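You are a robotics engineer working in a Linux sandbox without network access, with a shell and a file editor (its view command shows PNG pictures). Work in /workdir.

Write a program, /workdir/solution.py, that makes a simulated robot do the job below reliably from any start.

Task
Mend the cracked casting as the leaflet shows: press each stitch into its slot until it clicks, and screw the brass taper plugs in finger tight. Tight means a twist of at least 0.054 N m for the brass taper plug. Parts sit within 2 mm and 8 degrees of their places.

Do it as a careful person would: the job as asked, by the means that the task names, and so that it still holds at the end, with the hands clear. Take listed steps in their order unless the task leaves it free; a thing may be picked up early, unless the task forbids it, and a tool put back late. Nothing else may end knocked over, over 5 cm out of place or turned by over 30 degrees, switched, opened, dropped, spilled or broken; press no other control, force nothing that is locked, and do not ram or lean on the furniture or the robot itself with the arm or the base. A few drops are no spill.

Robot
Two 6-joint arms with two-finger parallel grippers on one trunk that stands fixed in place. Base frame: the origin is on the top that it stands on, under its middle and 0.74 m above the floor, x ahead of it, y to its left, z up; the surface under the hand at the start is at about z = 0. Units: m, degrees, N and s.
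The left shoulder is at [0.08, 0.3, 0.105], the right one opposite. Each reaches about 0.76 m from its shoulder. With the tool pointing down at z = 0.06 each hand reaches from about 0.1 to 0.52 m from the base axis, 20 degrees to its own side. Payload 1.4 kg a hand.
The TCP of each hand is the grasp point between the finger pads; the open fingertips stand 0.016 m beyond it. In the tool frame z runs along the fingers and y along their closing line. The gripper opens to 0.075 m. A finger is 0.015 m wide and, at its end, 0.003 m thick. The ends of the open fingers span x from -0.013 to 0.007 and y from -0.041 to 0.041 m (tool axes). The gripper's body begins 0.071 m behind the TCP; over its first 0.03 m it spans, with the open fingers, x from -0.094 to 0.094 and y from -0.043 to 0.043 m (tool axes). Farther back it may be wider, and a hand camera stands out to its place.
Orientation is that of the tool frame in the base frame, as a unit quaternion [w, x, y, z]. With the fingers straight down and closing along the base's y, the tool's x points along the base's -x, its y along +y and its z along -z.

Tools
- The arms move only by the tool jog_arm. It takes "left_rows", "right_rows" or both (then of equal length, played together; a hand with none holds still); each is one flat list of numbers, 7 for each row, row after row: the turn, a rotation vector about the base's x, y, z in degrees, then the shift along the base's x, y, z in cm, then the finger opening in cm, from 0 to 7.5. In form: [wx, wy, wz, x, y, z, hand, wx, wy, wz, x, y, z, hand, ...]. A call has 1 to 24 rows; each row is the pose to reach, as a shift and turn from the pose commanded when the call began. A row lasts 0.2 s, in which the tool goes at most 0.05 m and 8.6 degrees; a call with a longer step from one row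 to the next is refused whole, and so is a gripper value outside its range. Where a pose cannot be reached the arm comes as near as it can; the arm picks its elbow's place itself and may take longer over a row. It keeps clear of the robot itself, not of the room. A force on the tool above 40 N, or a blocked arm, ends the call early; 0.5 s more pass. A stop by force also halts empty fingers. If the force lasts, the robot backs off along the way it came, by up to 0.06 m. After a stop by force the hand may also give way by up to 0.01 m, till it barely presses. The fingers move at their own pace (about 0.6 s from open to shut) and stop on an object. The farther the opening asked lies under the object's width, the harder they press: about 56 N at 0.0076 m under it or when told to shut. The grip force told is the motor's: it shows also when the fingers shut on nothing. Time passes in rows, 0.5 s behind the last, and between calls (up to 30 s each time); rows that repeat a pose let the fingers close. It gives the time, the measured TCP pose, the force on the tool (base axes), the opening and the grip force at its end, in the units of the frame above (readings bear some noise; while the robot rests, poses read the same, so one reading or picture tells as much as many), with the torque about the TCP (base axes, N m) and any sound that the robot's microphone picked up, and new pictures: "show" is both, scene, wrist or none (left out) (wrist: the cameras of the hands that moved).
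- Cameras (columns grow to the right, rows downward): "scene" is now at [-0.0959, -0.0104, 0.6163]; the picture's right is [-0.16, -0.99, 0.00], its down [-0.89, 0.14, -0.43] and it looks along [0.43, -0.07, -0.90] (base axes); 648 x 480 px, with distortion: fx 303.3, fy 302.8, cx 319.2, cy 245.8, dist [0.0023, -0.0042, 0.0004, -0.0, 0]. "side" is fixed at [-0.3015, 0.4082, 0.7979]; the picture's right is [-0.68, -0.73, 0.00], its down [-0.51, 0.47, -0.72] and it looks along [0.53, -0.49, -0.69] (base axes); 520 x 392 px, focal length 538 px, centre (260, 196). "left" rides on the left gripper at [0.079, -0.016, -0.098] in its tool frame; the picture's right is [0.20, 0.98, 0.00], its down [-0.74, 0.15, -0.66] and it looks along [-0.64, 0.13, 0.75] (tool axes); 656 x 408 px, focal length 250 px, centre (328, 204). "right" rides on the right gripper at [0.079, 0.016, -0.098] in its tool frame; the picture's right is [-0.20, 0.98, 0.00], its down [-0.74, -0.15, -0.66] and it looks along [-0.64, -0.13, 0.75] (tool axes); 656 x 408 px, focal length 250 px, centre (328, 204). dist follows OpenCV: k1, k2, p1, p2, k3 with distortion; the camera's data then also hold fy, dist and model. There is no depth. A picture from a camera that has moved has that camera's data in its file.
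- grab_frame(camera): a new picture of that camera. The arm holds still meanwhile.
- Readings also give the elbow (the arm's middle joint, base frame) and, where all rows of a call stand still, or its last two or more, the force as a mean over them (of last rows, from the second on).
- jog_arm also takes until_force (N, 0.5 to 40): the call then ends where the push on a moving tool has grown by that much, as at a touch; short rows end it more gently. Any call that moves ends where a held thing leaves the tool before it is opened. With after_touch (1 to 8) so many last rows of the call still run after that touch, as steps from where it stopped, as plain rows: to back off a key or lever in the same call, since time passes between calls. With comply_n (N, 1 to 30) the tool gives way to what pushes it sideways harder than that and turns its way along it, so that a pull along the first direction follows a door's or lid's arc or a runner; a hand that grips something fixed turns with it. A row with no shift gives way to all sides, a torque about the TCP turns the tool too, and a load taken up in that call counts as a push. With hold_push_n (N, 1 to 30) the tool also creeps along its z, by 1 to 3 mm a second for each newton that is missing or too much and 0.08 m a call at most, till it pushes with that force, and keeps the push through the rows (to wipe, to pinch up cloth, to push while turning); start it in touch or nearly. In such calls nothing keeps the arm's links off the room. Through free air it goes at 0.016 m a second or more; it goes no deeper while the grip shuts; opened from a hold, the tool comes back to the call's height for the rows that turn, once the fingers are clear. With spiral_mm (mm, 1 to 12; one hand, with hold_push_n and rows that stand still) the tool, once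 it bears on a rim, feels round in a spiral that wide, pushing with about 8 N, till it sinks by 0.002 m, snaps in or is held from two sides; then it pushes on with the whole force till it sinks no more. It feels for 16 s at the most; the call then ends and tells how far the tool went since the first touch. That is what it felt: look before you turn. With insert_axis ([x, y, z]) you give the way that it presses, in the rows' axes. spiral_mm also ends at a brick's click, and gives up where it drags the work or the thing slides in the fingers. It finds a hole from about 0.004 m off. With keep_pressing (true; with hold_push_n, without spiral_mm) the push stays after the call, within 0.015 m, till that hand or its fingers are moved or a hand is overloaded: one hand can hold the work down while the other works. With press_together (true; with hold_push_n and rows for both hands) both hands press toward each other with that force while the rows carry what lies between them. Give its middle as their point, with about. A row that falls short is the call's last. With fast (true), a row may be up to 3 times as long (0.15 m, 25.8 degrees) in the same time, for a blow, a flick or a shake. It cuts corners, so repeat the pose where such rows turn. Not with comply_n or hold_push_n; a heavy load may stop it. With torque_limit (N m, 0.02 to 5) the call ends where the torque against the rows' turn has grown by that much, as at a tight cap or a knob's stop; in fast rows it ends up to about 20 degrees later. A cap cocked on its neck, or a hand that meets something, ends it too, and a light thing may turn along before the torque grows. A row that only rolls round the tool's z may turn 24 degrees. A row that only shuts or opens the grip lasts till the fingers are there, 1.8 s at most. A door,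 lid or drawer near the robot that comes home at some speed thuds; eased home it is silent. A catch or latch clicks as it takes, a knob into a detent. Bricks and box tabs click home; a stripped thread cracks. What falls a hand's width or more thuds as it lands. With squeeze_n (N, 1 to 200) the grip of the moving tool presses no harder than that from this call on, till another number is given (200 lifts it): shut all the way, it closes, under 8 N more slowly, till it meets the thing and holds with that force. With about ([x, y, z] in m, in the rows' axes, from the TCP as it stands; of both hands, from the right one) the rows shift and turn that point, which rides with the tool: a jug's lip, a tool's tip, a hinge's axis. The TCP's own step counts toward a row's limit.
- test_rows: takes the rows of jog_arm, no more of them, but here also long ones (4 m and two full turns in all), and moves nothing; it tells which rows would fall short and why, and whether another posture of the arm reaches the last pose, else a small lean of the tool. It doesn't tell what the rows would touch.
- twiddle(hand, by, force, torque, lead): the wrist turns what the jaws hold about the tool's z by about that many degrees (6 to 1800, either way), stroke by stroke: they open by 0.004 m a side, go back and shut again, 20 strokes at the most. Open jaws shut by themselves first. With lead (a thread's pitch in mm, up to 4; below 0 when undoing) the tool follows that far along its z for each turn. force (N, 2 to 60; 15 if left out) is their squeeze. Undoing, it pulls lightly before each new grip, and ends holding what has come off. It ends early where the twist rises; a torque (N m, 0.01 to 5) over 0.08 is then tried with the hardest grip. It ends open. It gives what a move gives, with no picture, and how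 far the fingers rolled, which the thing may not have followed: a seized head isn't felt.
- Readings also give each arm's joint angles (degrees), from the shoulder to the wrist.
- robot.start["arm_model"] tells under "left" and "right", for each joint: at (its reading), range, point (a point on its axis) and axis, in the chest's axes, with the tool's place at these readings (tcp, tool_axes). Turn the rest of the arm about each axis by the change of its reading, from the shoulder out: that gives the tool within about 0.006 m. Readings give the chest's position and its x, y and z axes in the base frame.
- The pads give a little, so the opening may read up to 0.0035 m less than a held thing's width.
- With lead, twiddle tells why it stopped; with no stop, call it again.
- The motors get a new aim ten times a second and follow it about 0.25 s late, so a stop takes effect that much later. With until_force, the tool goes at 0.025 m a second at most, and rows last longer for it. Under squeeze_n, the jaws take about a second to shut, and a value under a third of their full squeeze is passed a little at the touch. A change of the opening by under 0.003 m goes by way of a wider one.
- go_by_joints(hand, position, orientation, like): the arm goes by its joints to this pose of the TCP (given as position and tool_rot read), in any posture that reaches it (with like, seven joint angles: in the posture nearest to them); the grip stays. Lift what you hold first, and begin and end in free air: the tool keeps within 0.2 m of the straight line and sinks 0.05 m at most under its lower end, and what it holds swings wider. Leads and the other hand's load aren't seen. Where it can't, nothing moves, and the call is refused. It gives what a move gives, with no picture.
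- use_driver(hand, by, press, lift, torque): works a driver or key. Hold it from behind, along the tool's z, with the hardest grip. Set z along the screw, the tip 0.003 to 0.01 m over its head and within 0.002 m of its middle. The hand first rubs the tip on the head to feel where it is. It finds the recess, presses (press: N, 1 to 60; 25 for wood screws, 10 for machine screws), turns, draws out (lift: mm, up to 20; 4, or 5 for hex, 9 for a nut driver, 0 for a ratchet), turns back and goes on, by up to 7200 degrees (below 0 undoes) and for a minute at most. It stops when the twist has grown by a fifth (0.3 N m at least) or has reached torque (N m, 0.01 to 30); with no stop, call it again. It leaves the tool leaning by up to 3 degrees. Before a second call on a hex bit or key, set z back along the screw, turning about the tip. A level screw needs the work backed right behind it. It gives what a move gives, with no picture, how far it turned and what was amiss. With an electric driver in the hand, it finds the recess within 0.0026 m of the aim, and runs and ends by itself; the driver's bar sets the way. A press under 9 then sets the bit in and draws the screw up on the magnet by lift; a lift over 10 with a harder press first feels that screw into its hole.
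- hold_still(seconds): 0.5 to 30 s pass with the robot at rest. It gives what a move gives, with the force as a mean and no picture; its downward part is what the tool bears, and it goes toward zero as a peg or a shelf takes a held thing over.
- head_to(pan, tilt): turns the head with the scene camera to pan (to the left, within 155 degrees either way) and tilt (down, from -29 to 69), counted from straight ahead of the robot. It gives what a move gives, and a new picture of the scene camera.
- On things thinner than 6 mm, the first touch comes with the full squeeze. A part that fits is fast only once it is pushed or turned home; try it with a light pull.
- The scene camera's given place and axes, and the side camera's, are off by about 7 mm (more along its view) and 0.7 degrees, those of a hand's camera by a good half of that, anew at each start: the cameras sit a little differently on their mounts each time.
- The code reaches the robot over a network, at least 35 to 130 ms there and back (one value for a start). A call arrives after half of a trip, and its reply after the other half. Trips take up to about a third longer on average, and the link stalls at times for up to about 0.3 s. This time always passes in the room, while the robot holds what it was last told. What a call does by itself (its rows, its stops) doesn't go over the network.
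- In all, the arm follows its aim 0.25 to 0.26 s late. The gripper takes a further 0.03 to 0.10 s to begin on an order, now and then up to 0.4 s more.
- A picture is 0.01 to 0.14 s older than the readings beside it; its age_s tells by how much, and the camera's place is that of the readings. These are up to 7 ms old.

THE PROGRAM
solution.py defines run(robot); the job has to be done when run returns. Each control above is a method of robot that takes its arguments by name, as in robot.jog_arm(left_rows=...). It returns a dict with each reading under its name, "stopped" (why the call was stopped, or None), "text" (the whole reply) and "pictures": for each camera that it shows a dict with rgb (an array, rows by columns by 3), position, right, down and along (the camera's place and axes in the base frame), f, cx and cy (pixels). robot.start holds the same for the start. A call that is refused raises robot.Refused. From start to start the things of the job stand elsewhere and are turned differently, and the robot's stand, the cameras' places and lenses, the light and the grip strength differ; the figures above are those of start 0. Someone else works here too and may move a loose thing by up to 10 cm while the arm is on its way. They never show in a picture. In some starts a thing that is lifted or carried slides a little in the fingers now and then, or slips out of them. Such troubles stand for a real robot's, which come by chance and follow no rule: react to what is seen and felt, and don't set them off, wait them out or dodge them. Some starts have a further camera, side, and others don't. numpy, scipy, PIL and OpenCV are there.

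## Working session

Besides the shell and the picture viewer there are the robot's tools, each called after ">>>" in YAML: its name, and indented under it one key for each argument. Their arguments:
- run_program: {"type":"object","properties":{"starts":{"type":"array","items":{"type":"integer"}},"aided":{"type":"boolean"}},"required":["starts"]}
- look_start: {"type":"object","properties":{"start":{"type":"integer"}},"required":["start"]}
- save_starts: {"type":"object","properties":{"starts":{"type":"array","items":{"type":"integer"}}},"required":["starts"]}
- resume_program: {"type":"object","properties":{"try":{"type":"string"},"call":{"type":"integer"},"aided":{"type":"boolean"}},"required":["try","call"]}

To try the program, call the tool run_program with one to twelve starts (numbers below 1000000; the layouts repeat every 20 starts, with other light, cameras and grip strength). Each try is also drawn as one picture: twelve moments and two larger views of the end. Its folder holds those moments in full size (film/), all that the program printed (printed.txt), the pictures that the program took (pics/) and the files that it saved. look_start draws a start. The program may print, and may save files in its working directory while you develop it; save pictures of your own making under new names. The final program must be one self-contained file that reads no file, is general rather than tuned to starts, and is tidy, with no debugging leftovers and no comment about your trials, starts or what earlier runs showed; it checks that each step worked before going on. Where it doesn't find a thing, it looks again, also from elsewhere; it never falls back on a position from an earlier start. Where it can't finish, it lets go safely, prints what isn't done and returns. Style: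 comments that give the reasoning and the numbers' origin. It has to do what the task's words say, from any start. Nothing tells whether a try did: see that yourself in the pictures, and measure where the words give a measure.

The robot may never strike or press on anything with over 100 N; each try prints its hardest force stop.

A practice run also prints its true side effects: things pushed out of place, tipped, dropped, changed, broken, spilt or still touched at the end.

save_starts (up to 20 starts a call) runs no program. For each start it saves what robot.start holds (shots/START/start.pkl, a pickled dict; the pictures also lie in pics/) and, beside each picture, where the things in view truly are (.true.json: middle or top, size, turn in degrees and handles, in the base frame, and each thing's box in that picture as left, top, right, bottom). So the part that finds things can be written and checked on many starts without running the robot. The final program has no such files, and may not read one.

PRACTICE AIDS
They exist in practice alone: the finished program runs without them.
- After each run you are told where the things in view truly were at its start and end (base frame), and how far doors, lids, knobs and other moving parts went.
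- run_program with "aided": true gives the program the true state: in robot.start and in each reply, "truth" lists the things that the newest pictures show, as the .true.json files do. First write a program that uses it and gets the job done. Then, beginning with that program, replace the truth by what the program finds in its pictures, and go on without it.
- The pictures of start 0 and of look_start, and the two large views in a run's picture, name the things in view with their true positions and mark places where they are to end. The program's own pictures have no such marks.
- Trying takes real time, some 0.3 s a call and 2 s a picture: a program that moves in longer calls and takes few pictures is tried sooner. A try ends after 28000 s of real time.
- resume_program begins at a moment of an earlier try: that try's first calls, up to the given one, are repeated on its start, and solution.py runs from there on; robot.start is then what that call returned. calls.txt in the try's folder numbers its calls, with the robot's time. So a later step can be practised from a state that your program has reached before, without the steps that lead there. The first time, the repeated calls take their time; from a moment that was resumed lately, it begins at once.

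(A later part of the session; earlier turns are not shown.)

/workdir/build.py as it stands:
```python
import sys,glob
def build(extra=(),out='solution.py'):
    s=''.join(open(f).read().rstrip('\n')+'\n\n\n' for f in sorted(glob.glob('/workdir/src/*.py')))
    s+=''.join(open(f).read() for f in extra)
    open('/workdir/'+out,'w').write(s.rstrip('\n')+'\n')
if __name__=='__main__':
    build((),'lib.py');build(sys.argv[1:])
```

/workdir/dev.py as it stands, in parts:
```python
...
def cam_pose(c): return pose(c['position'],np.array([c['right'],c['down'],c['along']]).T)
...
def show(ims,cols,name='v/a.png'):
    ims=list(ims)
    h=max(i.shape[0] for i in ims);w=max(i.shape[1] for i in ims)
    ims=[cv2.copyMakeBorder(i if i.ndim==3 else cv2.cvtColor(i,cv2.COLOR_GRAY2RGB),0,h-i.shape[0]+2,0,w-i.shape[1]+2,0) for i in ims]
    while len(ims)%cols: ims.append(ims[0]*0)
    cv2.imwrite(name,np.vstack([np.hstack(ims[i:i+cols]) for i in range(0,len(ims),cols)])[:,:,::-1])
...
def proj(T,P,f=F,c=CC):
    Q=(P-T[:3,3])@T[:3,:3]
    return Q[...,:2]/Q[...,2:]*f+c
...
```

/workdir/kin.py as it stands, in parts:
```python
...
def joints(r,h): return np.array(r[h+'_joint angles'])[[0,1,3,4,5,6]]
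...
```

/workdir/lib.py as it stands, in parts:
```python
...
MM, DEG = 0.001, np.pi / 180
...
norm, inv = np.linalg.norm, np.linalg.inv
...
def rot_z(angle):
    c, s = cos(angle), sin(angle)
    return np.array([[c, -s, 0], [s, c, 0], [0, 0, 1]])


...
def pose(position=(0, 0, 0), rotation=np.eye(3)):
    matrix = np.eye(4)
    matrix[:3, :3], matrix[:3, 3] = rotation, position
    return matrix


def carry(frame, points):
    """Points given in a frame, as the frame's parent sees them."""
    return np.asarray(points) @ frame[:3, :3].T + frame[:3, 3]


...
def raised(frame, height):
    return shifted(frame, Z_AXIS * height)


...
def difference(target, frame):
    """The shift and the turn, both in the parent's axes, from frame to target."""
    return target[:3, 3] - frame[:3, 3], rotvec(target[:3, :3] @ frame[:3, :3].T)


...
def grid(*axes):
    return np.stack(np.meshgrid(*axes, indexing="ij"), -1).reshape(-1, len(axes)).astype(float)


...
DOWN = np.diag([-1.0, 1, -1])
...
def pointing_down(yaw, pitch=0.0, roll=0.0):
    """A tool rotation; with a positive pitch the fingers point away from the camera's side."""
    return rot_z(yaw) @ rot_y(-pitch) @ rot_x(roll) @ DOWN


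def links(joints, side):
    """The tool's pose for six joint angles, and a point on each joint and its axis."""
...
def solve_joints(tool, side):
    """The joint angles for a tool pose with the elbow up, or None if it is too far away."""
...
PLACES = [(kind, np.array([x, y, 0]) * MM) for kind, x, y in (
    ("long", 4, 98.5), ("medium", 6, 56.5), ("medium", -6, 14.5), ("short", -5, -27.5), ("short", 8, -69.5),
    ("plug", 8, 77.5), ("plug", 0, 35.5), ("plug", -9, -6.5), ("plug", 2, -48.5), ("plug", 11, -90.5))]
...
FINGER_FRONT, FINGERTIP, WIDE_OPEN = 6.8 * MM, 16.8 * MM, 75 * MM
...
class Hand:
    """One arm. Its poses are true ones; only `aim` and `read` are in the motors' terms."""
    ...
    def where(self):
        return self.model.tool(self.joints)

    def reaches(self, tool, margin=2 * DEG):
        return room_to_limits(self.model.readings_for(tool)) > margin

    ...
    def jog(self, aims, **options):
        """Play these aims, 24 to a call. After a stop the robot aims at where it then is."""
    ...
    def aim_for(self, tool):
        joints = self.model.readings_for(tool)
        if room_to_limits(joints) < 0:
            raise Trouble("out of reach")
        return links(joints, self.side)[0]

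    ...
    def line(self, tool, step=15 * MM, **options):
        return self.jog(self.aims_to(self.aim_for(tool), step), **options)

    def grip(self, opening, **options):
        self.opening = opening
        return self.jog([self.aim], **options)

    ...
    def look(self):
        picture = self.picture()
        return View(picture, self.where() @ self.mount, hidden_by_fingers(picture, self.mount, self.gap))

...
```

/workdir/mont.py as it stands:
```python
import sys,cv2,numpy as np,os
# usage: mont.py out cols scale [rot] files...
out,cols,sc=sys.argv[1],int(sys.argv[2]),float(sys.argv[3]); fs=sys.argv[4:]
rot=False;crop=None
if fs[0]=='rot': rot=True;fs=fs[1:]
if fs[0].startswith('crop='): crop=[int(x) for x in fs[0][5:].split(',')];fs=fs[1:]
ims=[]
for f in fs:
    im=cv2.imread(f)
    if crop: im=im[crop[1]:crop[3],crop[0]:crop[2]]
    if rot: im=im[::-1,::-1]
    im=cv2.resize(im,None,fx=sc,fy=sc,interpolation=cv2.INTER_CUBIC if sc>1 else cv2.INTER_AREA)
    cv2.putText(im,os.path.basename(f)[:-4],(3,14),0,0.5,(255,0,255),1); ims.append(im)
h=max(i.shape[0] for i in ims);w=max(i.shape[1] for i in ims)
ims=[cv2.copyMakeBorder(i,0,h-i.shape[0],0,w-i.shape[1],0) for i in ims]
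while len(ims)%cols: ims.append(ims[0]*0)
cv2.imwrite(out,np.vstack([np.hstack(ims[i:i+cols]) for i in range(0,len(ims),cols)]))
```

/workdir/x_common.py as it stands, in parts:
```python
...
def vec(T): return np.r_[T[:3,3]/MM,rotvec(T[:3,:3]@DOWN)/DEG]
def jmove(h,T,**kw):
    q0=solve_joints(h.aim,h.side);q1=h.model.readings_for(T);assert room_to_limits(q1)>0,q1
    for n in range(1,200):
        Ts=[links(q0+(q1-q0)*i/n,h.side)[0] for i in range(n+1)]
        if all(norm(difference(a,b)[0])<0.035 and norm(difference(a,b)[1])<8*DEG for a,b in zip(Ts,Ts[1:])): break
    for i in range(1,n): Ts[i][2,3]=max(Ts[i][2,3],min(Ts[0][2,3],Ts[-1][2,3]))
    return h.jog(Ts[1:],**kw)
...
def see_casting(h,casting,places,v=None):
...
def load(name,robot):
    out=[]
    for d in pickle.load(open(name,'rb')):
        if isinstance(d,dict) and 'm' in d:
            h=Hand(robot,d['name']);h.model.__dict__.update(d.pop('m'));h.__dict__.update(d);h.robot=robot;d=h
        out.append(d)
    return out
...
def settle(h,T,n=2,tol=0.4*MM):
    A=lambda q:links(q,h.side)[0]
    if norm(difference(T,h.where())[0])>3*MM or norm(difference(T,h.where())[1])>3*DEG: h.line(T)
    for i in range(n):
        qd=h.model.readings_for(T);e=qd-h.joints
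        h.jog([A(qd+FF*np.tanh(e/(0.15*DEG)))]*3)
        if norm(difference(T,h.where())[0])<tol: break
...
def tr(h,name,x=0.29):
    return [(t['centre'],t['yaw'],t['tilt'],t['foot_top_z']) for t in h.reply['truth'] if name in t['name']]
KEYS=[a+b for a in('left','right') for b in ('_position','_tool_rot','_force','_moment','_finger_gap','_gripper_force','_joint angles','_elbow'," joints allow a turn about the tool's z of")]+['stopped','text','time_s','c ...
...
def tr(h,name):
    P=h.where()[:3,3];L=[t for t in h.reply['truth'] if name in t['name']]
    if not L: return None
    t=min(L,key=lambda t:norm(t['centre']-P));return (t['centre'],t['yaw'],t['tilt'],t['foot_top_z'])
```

```bash
cd /workdir; cat runs/013_start7/printed.txt
```

```text
first lag [ 0.12 -0.17  0.04  0.48  0.1   1.78] F [ 3.   0.8 -1.8] M [0.01, 0.06, 0.05] gap 11.0 52.2 None {} ([0.281, -0.187, 0.04], -29.0, 0, [0.022, 0.058])
open [-1.69 -0.05  0.2  -0.34  0.    0.2 ] ([0.281, -0.187, 0.04], -8.0, 0, [0.022, 0.058])
0 lag [-0.2  -0.13  0.18  0.39 -0.18  1.81] F [ 2.7 -0.5  1.2] M [0.12, -0.08, 0.03] gap 12.6 17.2 None {} DUMP s0.pkl at time 171.8
open [-0.59 -0.13  0.31 -0.27  0.03  0.14] ([0.281, -0.187, 0.039], -180.0, 0, [0.022, 0.057])
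1 lag [-0.41 -0.08  0.03  0.5  -0.41  1.67] F [1.7 0.9 0.3] M [0.11, -0.07, 0.04] gap 12.8 16.7 None {} DUMP s1.pkl at time 184.9
open [-0.94  0.17  0.5  -0.25  0.06 -0.04] ([0.281, -0.187, 0.039], 5.0, 0, [0.021, 0.056])
2 lag [ 0.12 -0.29  0.37  0.17  0.08  1.93] F [2.9 0.  2.5] M [0.01, -0.12, 0.05] gap 12.8 17.6 None {} DUMP s2.pkl at time 198.0
open [-0.6   0.08  0.23 -0.2   0.07  0.03] ([0.281, -0.187, 0.038], -170.0, 0, [0.02, 0.056])
3 lag [ 0.03 -0.32  0.26  0.33 -0.17  2.19] F [2.4 0.  1.1] M [0.08, -0.08, 0.05] gap 12.4 17.6 None {} DUMP s3.pkl at time 211.1
open [-0.54  0.17  0.35 -0.22  0.17  0.02] ([0.281, -0.187, 0.037], 14.0, 0, [0.019, 0.055])
4 lag [ 0.12 -0.03  0.11  0.33  0.22  2.14] F [2.2 0.  3.2] M [0.09, -0.09, 0.03] gap 12.2 19.4 None {} DUMP s4.pkl at time 224.2
open [-0.51  0.43  0.25 -0.11  0.05 -0.04] ([0.281, -0.187, 0.036], -162.0, 0, [0.019, 0.054])
5 lag [-0.15 -0.17  0.23  0.2   0.04  1.92] F [ 3.1 -0.1  0.7] M [0.08, -0.1, 0.04] gap 11.3 20.9 None {} DUMP s5.pkl at time 237.5
open [-0.27 -0.23  0.09 -0.24  0.06  0.09] ([0.281, -0.187, 0.036], 33.0, 0, [0.018, 0.054])
6 lag [-0.03 -0.07  0.13  0.34 -0.02  2.08] F [2.8 0.5 0.8] M [0.1, -0.07, 0.07] gap 11.3 19.7 None {} DUMP s6.pkl at time 250.8
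open [-0.06 -0.36  0.18 -0.14 -0.02  0.12] ([0.281, -0.187, 0.035], -147.0, 0, [0.017, 0.053])
7 lag [ 0.09 -0.06  0.08  0.39  0.31  2.13] F [ 2.8 -0.1  3.4] M [0.03, -0.12, 0.02] gap 11.3 17.7 None {} DUMP s7.pkl at time 264.1
open [ 0.04  0.06  0.27 -0.08  0.09 -0.07] ([0.281, -0.187, 0.034], 36.0, 0, [0.017, 0.052])
8 lag [-0.06 -0.37  0.33  0.14 -0.18  2.01] F [ 2.1 -0.4  0.9] M [0.12, -0.05, 0.03] gap 11.3 17.5 None {} DUMP s8.pkl at time 277.6
([0.281, -0.187, 0.034], -148.0, 0, [0.016, 0.051])
open [ 0.13 -0.36  0.21 -0.13 -0.02  0.18] ([0.281, -0.187, 0.034], -147.0, 0, [0.016, 0.051])
9 lag [ 0.18 -0.32  0.46  0.    0.06  2.16] F [2.9 0.  0.9] M [0.11, -0.1, 0.02] gap 11.2 19.8 None {} DUMP s9.pkl at time 292.1
([0.281, -0.187, 0.033], 33.0, 0, [0.015, 0.051])
open [-0.14 -0.33  0.22 -0.14  0.06  0.08] ([0.281, -0.187, 0.033], 37.0, 0, [0.015, 0.051])
10 lag [ 0.03 -0.19  0.11  0.36 -0.04  2.08] F [2.7 0.9 0.5] M [0.09, -0.09, 0.03] gap 11.3 22.8 None {} DUMP s10.pkl at time 306.9
([0.281, -0.187, 0.032], -148.0, 0, [0.014, 0.05])
open [ 0.1   0.3   0.15 -0.08 -0.03  0.02] ([0.281, -0.187, 0.032], -148.0, 0, [0.014, 0.05])
11 lag [-0.1  -0.2   0.24  0.22 -0.11  2.3 ] F [2.2 0.  0. ] M [0.05, -0.08, 0.12] gap 11.3 18.9 None {} DUMP s11.pkl at time 321.3
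([0.281, -0.187, 0.031], 33.0, 0, [0.014, 0.049])
open [-0.07 -0.22  0.11 -0.14 -0.01  0.06] ([0.281, -0.187, 0.031], 33.0, 0, [0.014, 0.049])
12 lag [-0.01 -0.06  0.22  0.29 -0.24  2.04] F [ 3.6 -0.2  1.8] M [0.01, 0.0, 0.07] gap 11.3 16.0 None {} DUMP s12.pkl at time 337.2
([0.281, -0.187, 0.031], 30.0, 0, [0.014, 0.049])
open [-0.27 -0.25  0.23  0.01 -0.    0.1 ] ([0.281, -0.187, 0.031], 30.0, 0, [0.014, 0.049])
13 lag [ 0.03 -0.53  0.61 -0.06 -0.11  2.2 ] F [ 2.6 -0.4  1.2] M [0.03, -0.02, 0.07] gap 11.3 16.3 None {} DUMP s13.pkl at time 353.5
([0.281, -0.187, 0.031], 30.0, 0, [0.014, 0.049])
open [-0.07 -0.09  0.11 -0.07  0.02  0.14] ([0.281, -0.187, 0.031], 30.0, 0, [0.014, 0.049])
14 lag [-0.    0.07  0.    0.56 -0.16  2.13] F [2.9 0.1 3.8] M [0.0, 0.0, 0.09] gap 11.3 16.7 None {} DUMP s14.pkl at time 370.2
([0.281, -0.187, 0.031], 30.0, 0, [0.014, 0.049])
open [ 0.07 -0.09  0.07 -0.08 -0.04  0.1 ] ([0.281, -0.187, 0.031], 30.0, 0, [0.014, 0.049])
15 lag [-0.25 -0.17  0.23  0.26 -0.35  2.06] F [ 2.4 -0.9  3.8] M [0.05, -0.02, 0.14] gap 11.3 16.7 None {} DUMP s15.pkl at time 386.9
([0.281, -0.187, 0.031], 30.0, 0, [0.014, 0.049])
299.7908766269684
```

```bash
cd /workdir; grep -n " 321.3 s" runs/013_start7/calls.txt; cat > e6.py <<'E'
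def run(robot):
    t0=time.time()
    h,casting,z=load('/workdir/runs/013_start7/s11.pkl',robot)
    S=casting@pose(PLACES[7][1]);rest=PLACES[:2]+PLACES[3:]
    def G(yaw,z): return S@pose([0,0,z],rot_z(yaw*DEG))@pose([0,0.6*MM,0.026+FINGERTIP],DOWN)
    def turn(a,b,z,dz,step=8,**kw):
        n=int(np.ceil(abs(b-a)/step))
        return h.jog([h.aim_for(G(a+(b-a)*k/n,z+dz*k/n)) for k in range(1,n+1)],**kw)
    def rep(tag):
        r=h.reply;x={k:v for k,v in r.items() if k not in KEYS and 'mean' not in k}
        print(tag,'lag6 %.2f'%((solve_joints(h.aim,-1)-h.joints)/DEG)[5],'F',h.force,'Mz',r['right_moment'][2],'gap %.1f'%(h.gap/MM),r['right_gripper_force'],r['stopped'] or '',x or '')
    a=-60
    for sq,lim in ((10,None),(20,None),(20,0.1),(20,0.15),(35,0.2),(200,None)):
        h.grip(0.022);turn(a,0,z,0,step=20,fast=True);settle(h,G(0,z));h.look();print(sq,lim,tr(h,'brass'))
        h.grip(0.0,squeeze_n=sq);rep('grip')
        if lim: turn(0,-40,z,0,step=2,torque_limit=lim);rep('lim');a=vec(h.where())[5];print(a);continue
        for a in range(-5,-41,-5):
            turn(a+5,a,z,0,step=2.5);rep(a)
    h.grip(0.022);h.look();print(tr(h,'brass'))
    print(time.time()-t0)
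E
python3 build.py x_common.py e6.py
```

```text
219:219 321.3 s jog_arm
```

>>> resume_program:
  try: "runs/013_start7"
  call: 219
  aided: true

```text
start 7: the program ran to its end; ended at 391 s after 66 calls; force stops 0; side effects: none; picture: runs/014_start7/film.png
truly, at the start (base frame, m): long stitch middle [0.315, 0.21, 0.009], turned -148.0 degrees; brass taper plug middle [0.393, -0.2, 0.018], turned 12.0 degrees; medium stitch middle [0.212, 0.119, 0.009], turned -39.0 degrees; brass taper plug middle [0.256, -0.526, 0.018], turned -21.0 degrees; medium stitch middle [0.186, -0.134, 0.009], turned -125.0 degrees; brass taper plug middle [0.375, -0.505, 0.018], turned -72.0 degrees; short stitch middle [0.403, -0.112, 0.009], turned -66.0 degrees; brass taper plug middle [0.384, -0.264, 0.018], turned 28.0 degrees; short stitch middle [0.182, -0.033, 0.009], turned 179.0 degrees; brass taper plug middle [0.327, -0.462, 0.018], turned -138.0 degrees; yellow plug middle [0.335, 0.337, 0.006], turned 179.0 degrees; black plug middle [0.303, 0.281, 0.006], turned 179.0 degrees; drilled block middle [0.302, -0.388, 0.011], turned -114.0 degrees; blue plug middle [0.271, 0.337, 0.006], turned 179.0 degrees; winding tester middle [0.46, 0.455, 0.055], turned -90.0 degrees; brown plug middle [0.239, 0.281, 0.006], turned 179.0 degrees
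truly, at the end (base frame, m): long stitch middle [0.315, 0.21, 0.009], turned -148.0 degrees; brass taper plug middle [0.393, -0.2, 0.018], turned 12.0 degrees; medium stitch middle [0.212, 0.119, 0.009], turned -39.0 degrees; brass taper plug middle [0.256, -0.526, 0.018], turned -21.0 degrees; medium stitch middle [0.284, -0.166, 0.025], turned -90.0 degrees; brass taper plug middle [0.375, -0.505, 0.018], turned -72.0 degrees; short stitch middle [0.403, -0.112, 0.009], turned -66.0 degrees; brass taper plug middle [0.281, -0.187, 0.031], turned 30.0 degrees; short stitch middle [0.182, -0.033, 0.009], turned 179.0 degrees; brass taper plug middle [0.327, -0.462, 0.018], turned -138.0 degrees; yellow plug middle [0.335, 0.337, 0.006], turned 179.0 degrees; black plug middle [0.303, 0.281, 0.006], turned 179.0 degrees; blue plug middle [0.271, 0.337, 0.006], turned 179.0 degrees; winding tester middle [0.46, 0.455, 0.055], turned -90.0 degrees; brown plug middle [0.239, 0.281, 0.006], turned 179.0 degrees; drilled block middle [0.302, -0.388, 0.011], turned -114.0 degrees
4] Mz 0.11 gap 12.8 12.3  
-40 lag6 1.21 F [3.3 1.3 0.7] Mz 0.07 gap 12.6 11.5  
20 None ([0.281, -0.187, 0.031], 33.0, 0, [0.014, 0.049])
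grip lag6 0.44 F [ 0.5 -0.1  1.5] Mz 0.03 gap 11.3 19.7  
-5 lag6 1.55 F [2.4 0.5 2.4] Mz 0.12 gap 11.3 19.3  
-10 lag6 2.40 F [2.7 1.6 2.1] Mz 0.27 gap 11.5 19.7  
-15 lag6 2.60 F [3.9 1.2 1.8] Mz 0.28 gap 12.1 22.5  
-20 lag6 2.45 F [4.  1.2 2.1] Mz 0.28 gap 12.2 23.7  
-25 lag6 1.75 F [4.1 0.5 1.4] Mz 0.2 gap 12.4 22.4  
-30 lag6 1.93 F [2.  1.3 2.6] Mz 0.19 gap 12.8 22.3  
-35 lag6 1.62 F [2.  1.3 1.4] Mz 0.16 gap 12.8 22.5  
-40 lag6 1.63 F [1.8 0.9 0.9] Mz 0.12 gap 12.6 22.7  
20 0.1 ([0.281, -0.187, 0.031], 30.0, 0, [0.014, 0.049])
grip lag6 -0.50 F [-2.2 -0.5  0. ] Mz -0.03 gap 11.3 21.0  
lim lag6 0.00 F [-0.6 -0.1  0.4] Mz 0.0 gap 11.3 20.8 stopped in row 4 (right hand): the torque grew by the amount asked; the commanded pose is now the measured one {'stopped in row 4 (right hand)': 'the torque grew by the amount asked; the commanded pose is now the measured one'}
-1.7362428939200496
20 0.15 ([0.281, -0.187, 0.031], 30.0, 0, [0.014, 0.049])
grip lag6 0.90 F [ 3.7  0.3 -0.4] Mz 0.03 gap 11.3 20.6  
lim lag6 0.00 F [-0.1 -1.3  1.3] Mz 0.04 gap 11.3 21.2 stopped in row 4 (right hand): the torque grew by the amount asked; the commanded pose is now the measured one {'stopped in row 4 (right hand)': 'the torque grew by the amount asked; the commanded pose is now the measured one'}
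-3.9185611711323896
35 0.2 ([0.281, -0.187, 0.031], 30.0, 0, [0.014, 0.049])
grip lag6 0.48 F [-2.8 -1.1 -0.4] Mz -0.01 gap 11.0 34.4  
lim lag6 0.00 F [-1.1 -0.5  1. ] Mz 0.03 gap 11.2 35.0 stopped in row 4 (right hand): the torque grew by the amount asked; the commanded pose is now the measured one {'stopped in row 4 (right hand)': 'the torque grew by the amount asked; the commanded pose is now the measured one'}
-2.7763415974161725
200 None ([0.281, -0.187, 0.031], 30.0, 0, [0.014, 0.049])
grip lag6 0.56 F [-2.5 -2.2  0.1] Mz 0.03 gap 11.0 52.3  
-5 lag6 2.94 F [1.6 2.1 0.2] Mz 0.36 gap 11.0 51.8  
-10 lag6 4.11 F [3.4 2.8 2.8] Mz 0.66 gap 11.2 52.1  
-15 lag6 4.43 F [2.4 2.6 1.8] Mz 0.66 gap 11.5 52.1  
-20 lag6 4.34 F [4.1 2.1 3. ] Mz 0.61 gap 11.9 52.1  
-25 lag6 3.95 F [3.  0.9 2. ] Mz 0.55 gap 12.1 52.2  
-30 lag6 3.38 F [2.4 0.8 1. ] Mz 0.49 gap 12.2 51.9  
-35 lag6 3.14 F [3.1 1.6 1.1] Mz 0.42 gap 12.4 52.3  
-40 lag6 2.88 F [5.1 0.9 0.3] Mz 0.34 gap 12.2 52.1  
([0.281, -0.187, 0.031], 30.0, 0, [0.014, 0.049])
104.5029046535492
```

```bash
cd /workdir; head -22 runs/014_start7/printed.txt
```

```text
10 None ([0.281, -0.187, 0.031], 33.0, 0, [0.014, 0.049])
grip lag6 -0.64 F [1.6 0.  1.5] Mz 0.03 gap 11.9 7.1  
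-5 lag6 1.54 F [2.6 1.3 2.2] Mz 0.16 gap 12.1 8.4  
-10 lag6 1.52 F [1.9 1.9 1.3] Mz 0.14 gap 12.2 9.1  
-15 lag6 1.47 F [3.  0.6 1.9] Mz 0.13 gap 12.4 10.6  
-20 lag6 1.61 F [2.9 0.9 0.8] Mz 0.12 gap 12.8 11.8  
-25 lag6 1.59 F [3.  0.3 0.4] Mz 0.13 gap 12.8 12.6  
-30 lag6 1.39 F [ 2.9  0.6 -0.1] Mz 0.09 gap 12.8 12.7  
-35 lag6 1.30 F [ 3.   0.6 -0.4] Mz 0.11 gap 12.8 12.3  
-40 lag6 1.21 F [3.3 1.3 0.7] Mz 0.07 gap 12.6 11.5  
20 None ([0.281, -0.187, 0.031], 33.0, 0, [0.014, 0.049])
grip lag6 0.44 F [ 0.5 -0.1  1.5] Mz 0.03 gap 11.3 19.7  
-5 lag6 1.55 F [2.4 0.5 2.4] Mz 0.12 gap 11.3 19.3  
-10 lag6 2.40 F [2.7 1.6 2.1] Mz 0.27 gap 11.5 19.7  
-15 lag6 2.60 F [3.9 1.2 1.8] Mz 0.28 gap 12.1 22.5  
-20 lag6 2.45 F [4.  1.2 2.1] Mz 0.28 gap 12.2 23.7  
-25 lag6 1.75 F [4.1 0.5 1.4] Mz 0.2 gap 12.4 22.4  
-30 lag6 1.93 F [2.  1.3 2.6] Mz 0.19 gap 12.8 22.3  
-35 lag6 1.62 F [2.  1.3 1.4] Mz 0.16 gap 12.8 22.5  
-40 lag6 1.63 F [1.8 0.9 0.9] Mz 0.12 gap 12.6 22.7  
20 0.1 ([0.281, -0.187, 0.031], 30.0, 0, [0.014, 0.049])
grip lag6 -0.50 F [-2.2 -0.5  0. ] Mz -0.03 gap 11.3 21.0  
```

```bash
cd /workdir; cat > tr.py <<'E'
import json,glob
def truth(i):
    T={}
    for f in glob.glob(f'/workdir/shots/{i}/pics/*.true.json'):
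        for t in json.load(open(f))['things']: T[(t['name'],tuple(t['centre']))]=t
    return list(T.values())
if __name__=='__main__':
  for i in range(20):
    L=truth(i);P=[t for t in L if 'stitch' in t['name'] or 'brass' in t['name']]
    print(i,len(P),' '.join('%s(%d,%d%s)'%(t['name'][0],t['centre'][0]*1e3,t['centre'][1]*1e3,'' if t['tilt']==0 and t['foot_top_z'][0]<0.001 else ' z%d t%d y%d'%(t['centre'][2]*1e3,t['tilt'],t['yaw'])) for t in sorted(P,key=lambda t:t['name'])),'|',' '.join('%s(%d,%d,%d)'%(t['name'][:3],t['centre'][0]*1e3,t['centre'][1]*1e3,t['yaw']) for t in L if t['name'].split()[-1] in('block','leaflet','tester')))
E
python3 tr.py; python3 mont.py v/a.png 2 1.2 runs/013_start7/film/04* runs/013_start7/film/11* runs/003_start3/film/03* runs/003_start3/film/06*
```

```text
0 10 b(334,-74) b(345,-296) b(327,-477) b(161,-255 z6 t90 y3) b(125,-222) l(337,109) m(127,45) m(197,-40) s(259,193) s(184,214) | lea(514,-246,-91) win(410,455,-90) dri(240,-420,-90)
1 10 b(199,-314) b(170,-252) b(233,-581) b(383,-139) b(204,-472) l(189,-167) m(186,-83) m(197,-7) s(391,-38) s(382,14) | lea(523,-308,-87) win(460,405,-90)
2 10 b(464,-244) b(424,-227) b(268,-366 z6 t90 y-151) b(242,-415) b(271,-393) l(246,-4) m(414,53) m(205,157) s(446,-1) s(425,172) | dri(216,-282,-77)
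3 10 b(350,-195) b(124,-336) b(129,-123) b(129,-11) b(337,-319) l(326,274) m(139,202) m(127,114) s(192,64) s(349,181) | dri(240,-320,-90) lea(529,-140,-96) gro(240,180,-90)
4 10 b(205,-611) b(335,-237) b(341,-508) b(242,-470 z29 t0 y-56) b(160,-509) l(173,-68) m(272,132) m(185,28) s(360,-293) s(324,151) | lea(523,-302,-87) win(410,405,-90) dri(266,-471,-92)
5 8 b(349,-349) b(411,-187) b(226,-554) l(387,125) m(176,6 z25 t0 y-93) m(396,43) s(358,189) s(260,220) | win(460,455,-90) dri(290,-420,-90) lea(558,-154,-86)
6 10 b(331,-516) b(425,-398) b(225,-484) b(276,-331) b(430,-446) l(368,219) m(440,88) m(247,62) s(239,-214) s(390,-27) | dri(340,-420,-90)
7 10 b(393,-200) b(256,-526) b(375,-505) b(384,-264) b(327,-462) l(315,210) m(212,119) m(186,-134) s(403,-112) s(182,-33) | dri(302,-388,-114) win(460,455,-90)
8 10 b(459,-455) b(240,-607) b(294,-421) b(455,-247) b(304,-645) l(234,-277) m(226,-66) m(305,132) s(338,45 z25 t0 y-93) s(386,96) | win(510,355,-90)
9 10 b(383,-401) b(192,-533) b(354,-600) b(229,-560) b(359,-445) l(199,5) m(177,-85) m(361,93) s(384,-70) s(391,-210) | win(460,355,-90) lea(549,-194,-93)
10 10 b(223,-560) b(310,-344) b(336,-419 z6 t90 y55) b(144,-335) b(173,-430 z6 t90 y87) l(131,-101) m(342,85) m(370,157 z5 t90 y-54) s(140,-24) s(134,-160) | dri(259,-409,-112) win(410,455,-90)
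11 10 b(458,-33) b(453,-78) b(235,-276) b(308,-274) b(432,-340) l(227,130) m(354,265) m(244,-4) s(225,-228) s(446,79) | dri(340,-370,-90) gro(359,160,-82)
12 10 b(415,-347) b(256,1 z6 t90 y17) b(258,-296) b(425,-428) b(278,-421) l(248,202) m(223,48) m(446,-174) s(341,241) s(460,-22) | gro(340,130,-90)
13 10 b(252,-241) b(310,-370) b(455,-350) b(388,-592) b(244,-576) l(438,-152) m(413,-38) m(303,183) s(264,-39) s(221,-76) | win(510,405,-90)
14 10 b(223,-360) b(285,-509) b(452,-330) b(331,-235 z31 t12 y15) b(255,-444 z6 t90 y67) l(244,102) m(357,166) m(264,28) s(248,-66) s(436,-138) | win(510,405,-90)
15 10 b(394,-325) b(371,-398) b(196,-270) b(176,-229) b(241,-531) l(388,146) m(397,-6) m(175,-50) s(205,219) s(359,90) | win(460,455,-90) lea(554,-186,-97)
16 10 b(168,-191) b(367,-514) b(400,-341) b(251,-532) b(371,-280) l(402,85) m(175,29) m(261,202) s(413,10) s(372,15) | win(460,455,-90) dri(290,-420,-90)
17 9 b(160,-485) b(152,-379) b(358,-298) b(202,-366) l(138,-221) m(127,-33) m(334,49) s(352,-73) s(349,-173) | win(410,405,-90) dri(240,-470,-90)
18 10 b(400,-464) b(221,-431) b(354,-404) b(208,-490) b(192,-229) l(348,224) m(369,14) m(206,39) s(224,123 z15 t90 y-113) s(296,204) | win(460,455,-90) dri(290,-420,-90)
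19 9 b(362,-496) b(174,-620) b(354,-417) b(130,-499) l(125,-60) m(320,82) m(254,110) s(119,-124) s(154,40) | win(410,355,-90) lea(529,-218,-90)
```

View /workdir/v/a.png

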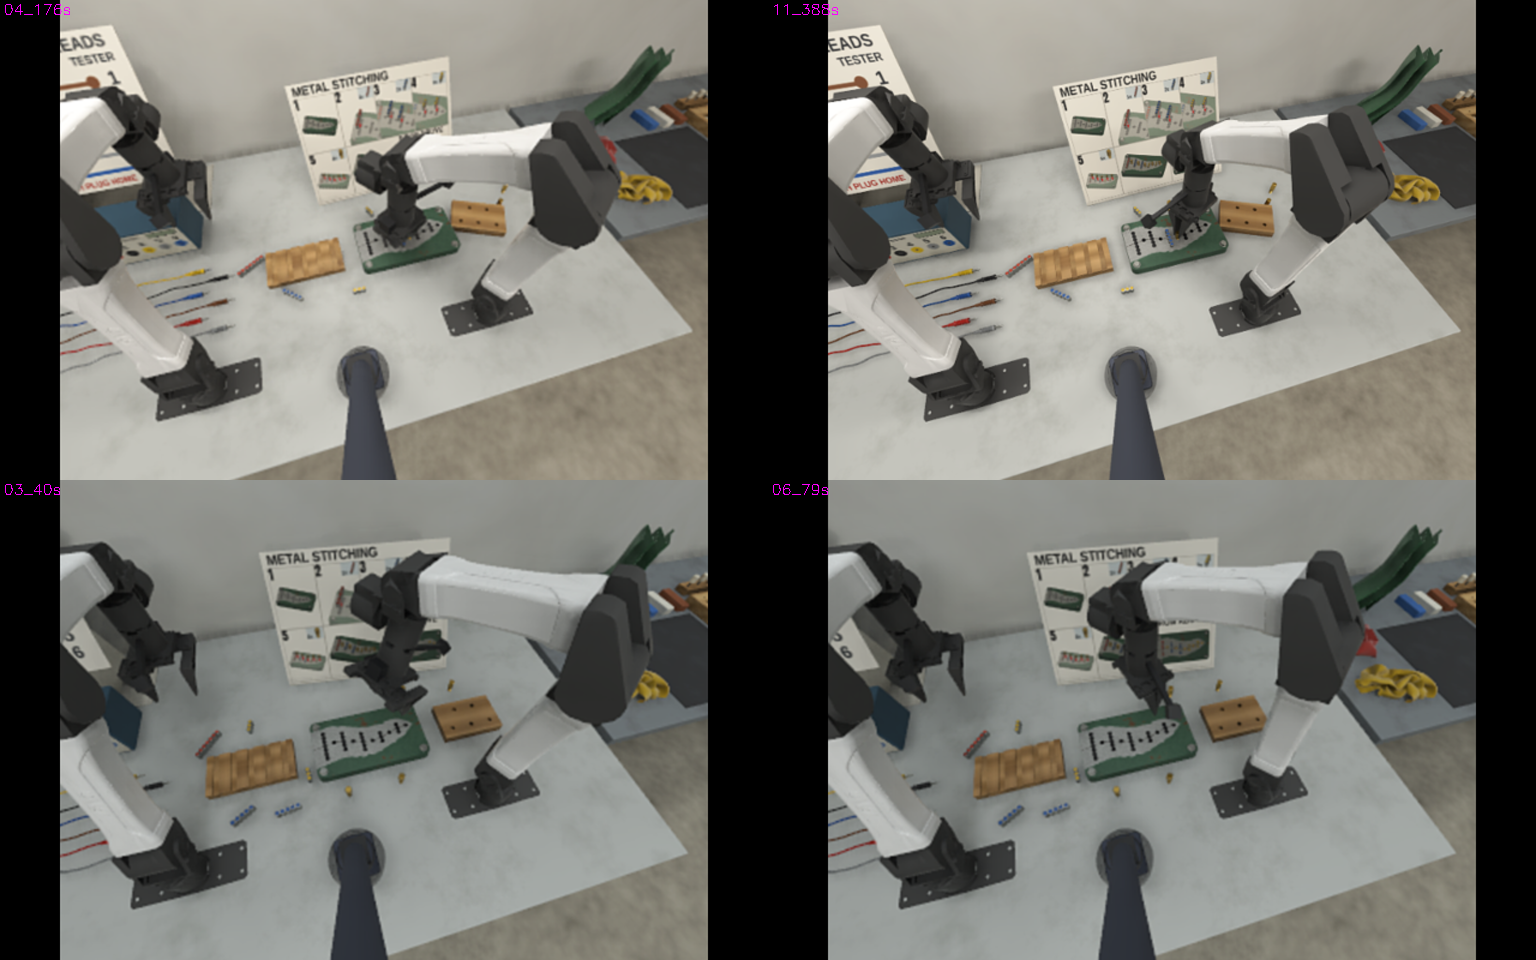

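```bash
cd /workdir; cat > e7.py <<'E'
def run(robot):
    h,casting=load('/workdir/runs/004_start7/state.pkl',robot)
    h.opening=0.015
    for pitch in (0,38,44,50,56,0,-38,-44,-50,-56):
        for yaw in (90,-90):
            R=pointing_down(yaw*DEG,pitch*DEG);tips=grid([-4.3*MM,6.8*MM],[0],[FINGERTIP])@R.T;low=-tips[:,2].min()
            T=pose(carry(casting,[-0.032,0.07*np.sign(R[1,2]+1e-6),low]),R)
            if h.reaches(T) and h.reaches(raised(T,0.04)): break
        else: print(pitch,'no reach');continue
        jmove(h,raised(T,0.04));see_casting(h,casting,PLACES)
        h.line(raised(T,-0.008),step=3*MM,until_force=7);st=h.reply['stopped'];F=h.force;z0=h.where()[2,3]-T[2,3];see_casting(h,casting,PLACES)
        print('PITCH',pitch,yaw,'tip height by model %.1f, by picture %.1f'%(z0/MM,(h.where()[2,3]-T[2,3])/MM),F,st)
        h.line(raised(T,0.04))
E
python3 build.py x_common.py e7.py; ls shots/14/pics; python3 - <<'E'
import json,cv2,glob,numpy as np
ims=[]
for f in sorted(glob.glob('/workdir/shots/14/pics/*.true.json')):
    for t in json.load(open(f))['things']:
        if t['tilt']==12:
            print(f,t);b=t['box'];im=cv2.imread(f.replace('.true.json','.png'));c=((b[0]+b[2])/2,(b[1]+b[3])/2)
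            ims.append(cv2.resize(cv2.getRectSubPix(im,(130,100),c),None,fx=5,fy=5,interpolation=cv2.INTER_CUBIC))
cv2.imwrite('/workdir/v/a.png',np.hstack(ims))
E
```

```text
000_left.json
000_left.png
000_left.true.json
000_right.json
000_right.png
000_right.true.json
000_scene.json
000_scene.png
000_scene.true.json
000_side.json
000_side.png
000_side.true.json
/workdir/shots/14/pics/000_left.true.json {'name': 'brass taper plug', 'centre': [0.331, -0.235, 0.031], 'size': [0.012, 0.014, 0.036], 'yaw': 15.0, 'tilt': 12, 'foot_top_z': [0.012, 0.05]}Traceback (most recent call last):
  File "<stdin>", line 6, in <module>
KeyError: 'box'
```

>>> resume_program:
  try: "runs/004_start7"
  call: 14

```text
start 7: the program ran to its end; ended at 109 s after 51 calls; force stops 0; side effects: none; picture: runs/015_start7/film.png
truly, at the start (base frame, m): long stitch middle [0.315, 0.21, 0.009], turned -148.0 degrees; brass taper plug middle [0.393, -0.2, 0.018], turned 12.0 degrees; medium stitch middle [0.212, 0.119, 0.009], turned -39.0 degrees; brass taper plug middle [0.256, -0.526, 0.018], turned -21.0 degrees; medium stitch middle [0.186, -0.134, 0.009], turned -125.0 degrees; brass taper plug middle [0.375, -0.505, 0.018], turned -72.0 degrees; short stitch middle [0.403, -0.112, 0.009], turned -66.0 degrees; brass taper plug middle [0.384, -0.264, 0.018], turned 28.0 degrees; short stitch middle [0.182, -0.033, 0.009], turned 179.0 degrees; brass taper plug middle [0.327, -0.462, 0.018], turned -138.0 degrees; yellow plug middle [0.335, 0.337, 0.006], turned 179.0 degrees; black plug middle [0.303, 0.281, 0.006], turned 179.0 degrees; drilled block middle [0.302, -0.388, 0.011], turned -114.0 degrees; blue plug middle [0.271, 0.337, 0.006],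 turned 179.0 degrees; winding tester middle [0.46, 0.455, 0.055], turned -90.0 degrees; brown plug middle [0.239, 0.281, 0.006], turned 179.0 degrees
truly, at the end (base frame, m): long stitch middle [0.315, 0.21, 0.009], turned -148.0 degrees; brass taper plug middle [0.393, -0.2, 0.018], turned 12.0 degrees; medium stitch middle [0.212, 0.119, 0.009], turned -39.0 degrees; brass taper plug middle [0.256, -0.526, 0.018], turned -21.0 degrees; medium stitch middle [0.186, -0.134, 0.009], turned -125.0 degrees; brass taper plug middle [0.375, -0.505, 0.018], turned -72.0 degrees; short stitch middle [0.403, -0.112, 0.009], turned -66.0 degrees; brass taper plug middle [0.384, -0.264, 0.018], turned 28.0 degrees; short stitch middle [0.182, -0.033, 0.009], turned 179.0 degrees; yellow plug middle [0.335, 0.337, 0.006], turned 179.0 degrees; black plug middle [0.303, 0.281, 0.006], turned 179.0 degrees; blue plug middle [0.271, 0.337, 0.006], turned 179.0 degrees; winding tester middle [0.46, 0.455, 0.055], turned -90.0 degrees; brown plug middle [0.239, 0.281, 0.006], turned 179.0 degrees; grooved block middle [0.29, 0.08, 0.01], turned -90.0 degrees; red plug middle [0.207, 0.337, 0.006], turned 179.0 degrees
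tool got
cast 143 144 unc 0.8 0.30 [-0.5   0.7  -0.13 -0.15  0.06 -0.08]
cast 119 170 unc 0.7 0.26 [ 0.5  -0.55  0.14  0.12 -0.06  0.05]
PITCH 50 90 tip height by model 0.5, by picture 0.8 [-1.6 -0.8 -0.9] stopped in row 16 (right hand): the force on the tool changed by as much as was asked; the commanded pose now lies on the row's line, as far along as the tool got
cast 151 152 unc 0.8 0.30 [-0.78  0.62 -0.25 -0.06 -0.04 -0.02]
cast 87 175 unc 0.7 0.25 [0. 0. 0. 0. 0. 0.]
PITCH 56 90 tip height by model 6.0, by picture 6.0 [-0.6  1.8  2.1] stopped in row 14 (right hand): the force on the tool changed by as much as was asked; the commanded pose now lies on the row's line, as far along as the tool got
cast 145 146 unc 1.1 0.40 [-0.11  0.87  0.11 -0.12  0.01 -0.02]
cast 137 138 unc 0.7 0.29 [-1.07 -0.09  0.01 -0.11  0.23 -0.18]
PITCH 0 90 tip height by model 0.1, by picture 0.3 [-3.8 -1.5  1.1] stopped in row 17 (right hand): the force on the tool changed by as much as was asked; the commanded pose now lies on the row's line, as far along as the tool got
cast 36 37 unc 1.2 0.42 [-0.34  1.19 -0.93 -0.15 -0.19  0.01]
cast 34 34 unc 0.8 0.36 [-0.15 -0.29 -0.01 -0.01 -0.01  0.04]
PITCH -38 90 tip height by model 1.0, by picture 1.4 [0.5 1.6 0.2] stopped in row 16 (right hand): the force on the tool changed by as much as was asked; the commanded pose now lies on the row's line, as far along as the tool got
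cast 31 31 unc 0.9 0.38 [-0.19 -0.59  0.01 -0.13  0.09  0.04]
cast 30 30 unc 0.7 0.37 [-0.23  0.67  0.02  0.05  0.05 -0.03]
PITCH -44 90 tip height by model 12.2, by picture 12.4 [ 1.3  1.8 -0.8] stopped in row 13 (right hand): the force on the tool changed by as much as was asked; the commanded pose now lies on the row's line, as far along as the tool got
cast 82 85 unc 1.6 0.44 [-2.05  0.08 -1.76  0.22 -0.08  0.02]
cast 87 89 unc 0.7 0.37 [ 0.8  -1.21 -0.09 -0.36  0.04  0.22]
PITCH -50 -90 tip height by model 22.9, by picture 23.0 [-0.5 -1.4  5.6] stopped in row 7 (right hand): the force on the tool changed by as much as was asked; the commanded pose now lies on the row's line, as far along as the tool got
cast 72 76 unc 0.7 0.35 [-0.62  1.06 -0.08  0.24  0.05 -0.12]
cast 74 76 unc 0.6 0.34 [ 0.7  -0.67 -0.27 -0.23 -0.08  0.08]
PITCH -56 -90 tip height by model 35.9, by picture 35.2 [-0.1 -1.4 -1.2] stopped in row 4 (right hand): the force on the tool changed by as much as was asked; the commanded pose now lies on the row's line, as far along as the tool got
```

View /workdir/v/a.png

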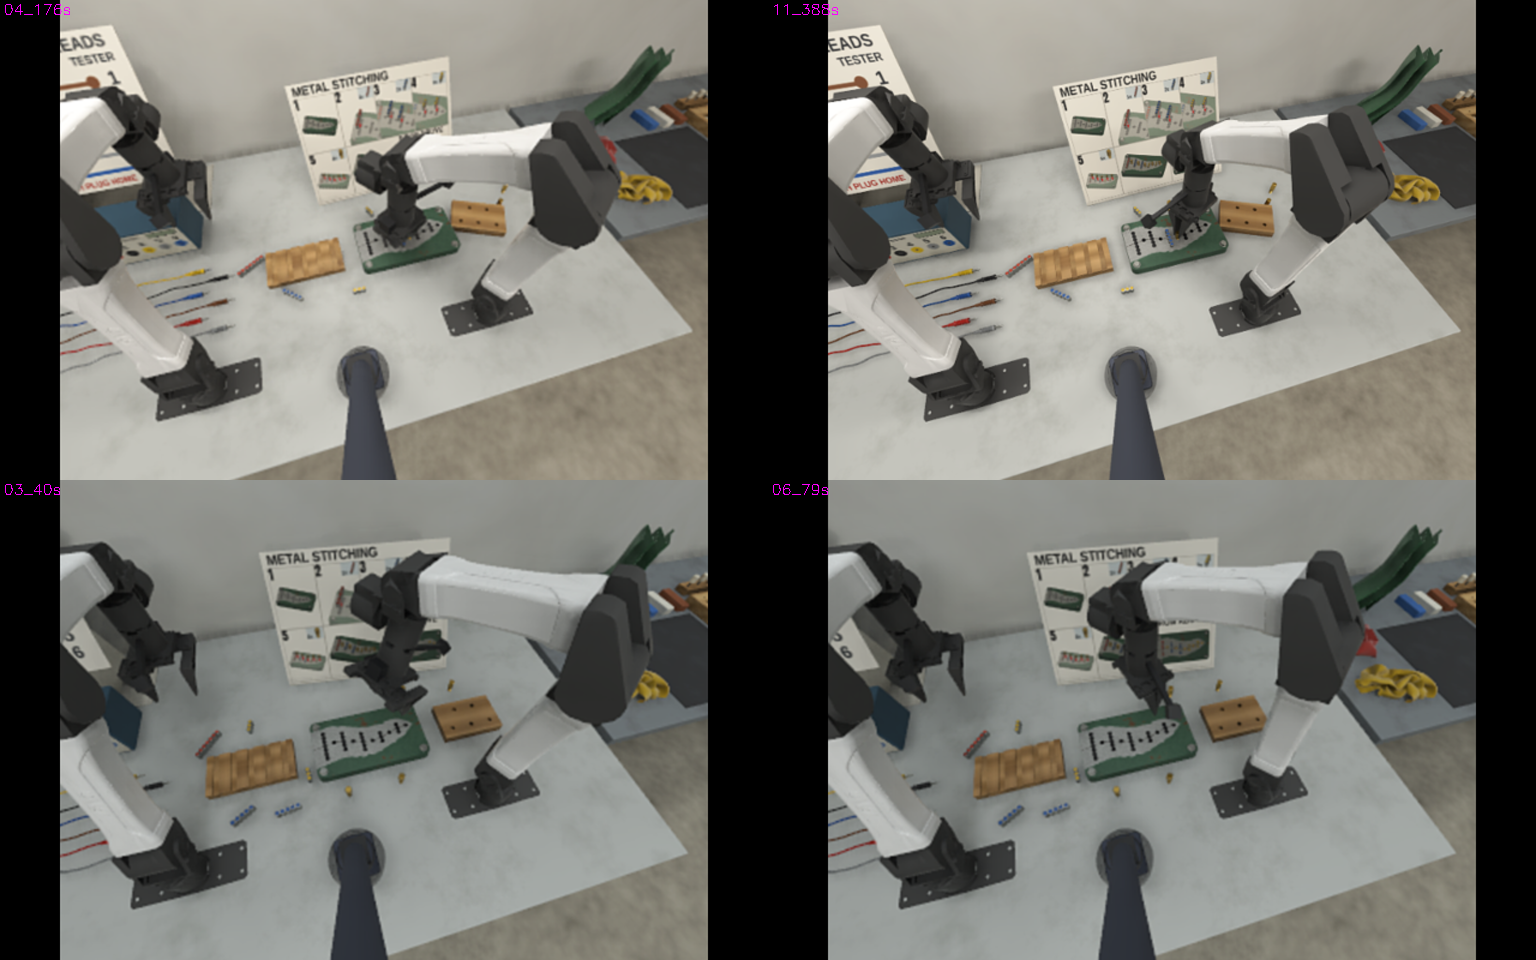

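```bash
cd /workdir; head -12 runs/015_start7/printed.txt | grep PITCH | cut -c1-100; python3 - <<'E'
import json,cv2,glob,numpy as np,dev
ims=[]
for s,P in ((14,[0.331,-0.235,0.031]),(18,[0.224,0.123,0.015]),(4,[0.242,-0.47,0.029]),(5,[0.176,0.006,0.025])):
  for n in ('scene','side','left','right'):
    try: c=dev.pic(f'shots/{s}/pics/000_{n}.png')
    except: continue
    T=dev.cam_pose(c);u=dev.proj(T,np.array(P),c['f'],np.array([c['cx'],c['cy']]))
    if 0<u[0]<c['rgb'].shape[1] and 0<u[1]<c['rgb'].shape[0] and (np.array(P)-T[:3,3])@T[:3,2]>0:
        ims.append(cv2.resize(cv2.getRectSubPix(c['rgb'],(80,60),tuple(map(float,u))),None,fx=5,fy=5,interpolation=cv2.INTER_CUBIC));print(s,n)
dev.show(ims,4)
E
```

```text
PITCH 0 90 tip height by model 0.2, by picture 0.4 [1.7 4.1 2.6] stopped in row 16 (right hand): the
PITCH 38 90 tip height by model 0.6, by picture 0.7 [-3.7 -1.8 -0.5] stopped in row 16 (right hand):
PITCH 44 90 tip height by model 0.6, by picture 0.7 [-2.2 -4.   2.7] stopped in row 17 (right hand):
PITCH 50 90 tip height by model 0.5, by picture 0.8 [-1.6 -0.8 -0.9] stopped in row 16 (right hand):
14 scene
14 side
18 scene
18 side
4 scene
4 side
5 scene
5 side
```

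View /workdir/v/a.png

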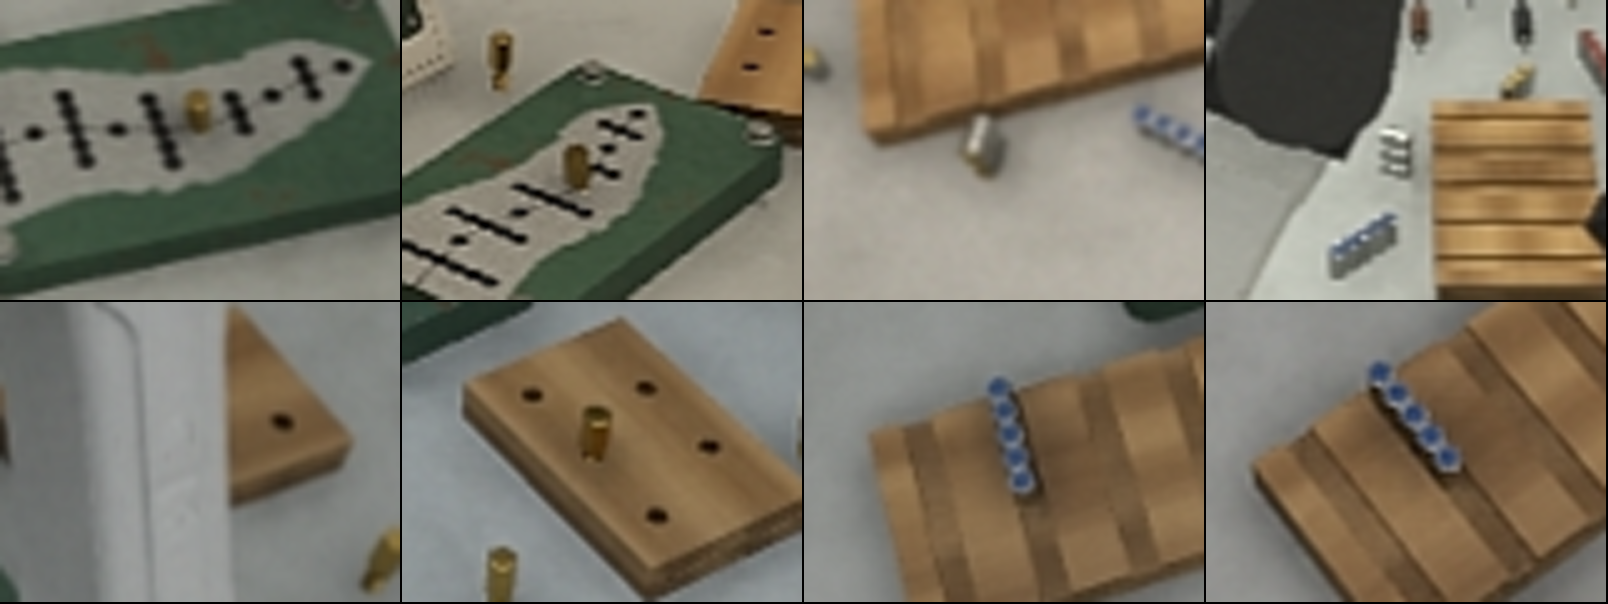

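```bash
cd /workdir; cat > e8.py <<'E'
def jpath(h,qs,**kw):
    aims=[];q0=solve_joints(h.aim,h.side)
    for q1 in qs:
        for n in range(1,200):
            Ts=[links(q0+(q1-q0)*i/n,h.side)[0] for i in range(n+1)]
            if all(norm(difference(a,b)[0])<0.04 and norm(difference(a,b)[1])<8*DEG for a,b in zip(Ts,Ts[1:])): break
        aims+=Ts[1:];q0=q1
    return h.jog(aims,**kw)
def run(robot):
    for n in ('right','left'):
        h=Hand(robot,n);q=h.joints.copy();q[1]-=10*DEG
        p=np.array([-80,-10,105,70,90,0])*DEG;print(vec(links(p,h.side)[0]))
        print(jpath(h,[q,p]),h.reply['stopped'])
    robot.head_to(pan=-15,tilt=58);robot.head_to(pan=20,tilt=58)
E
python3 build.py x_common.py e8.py
```

```text
(no output)
```

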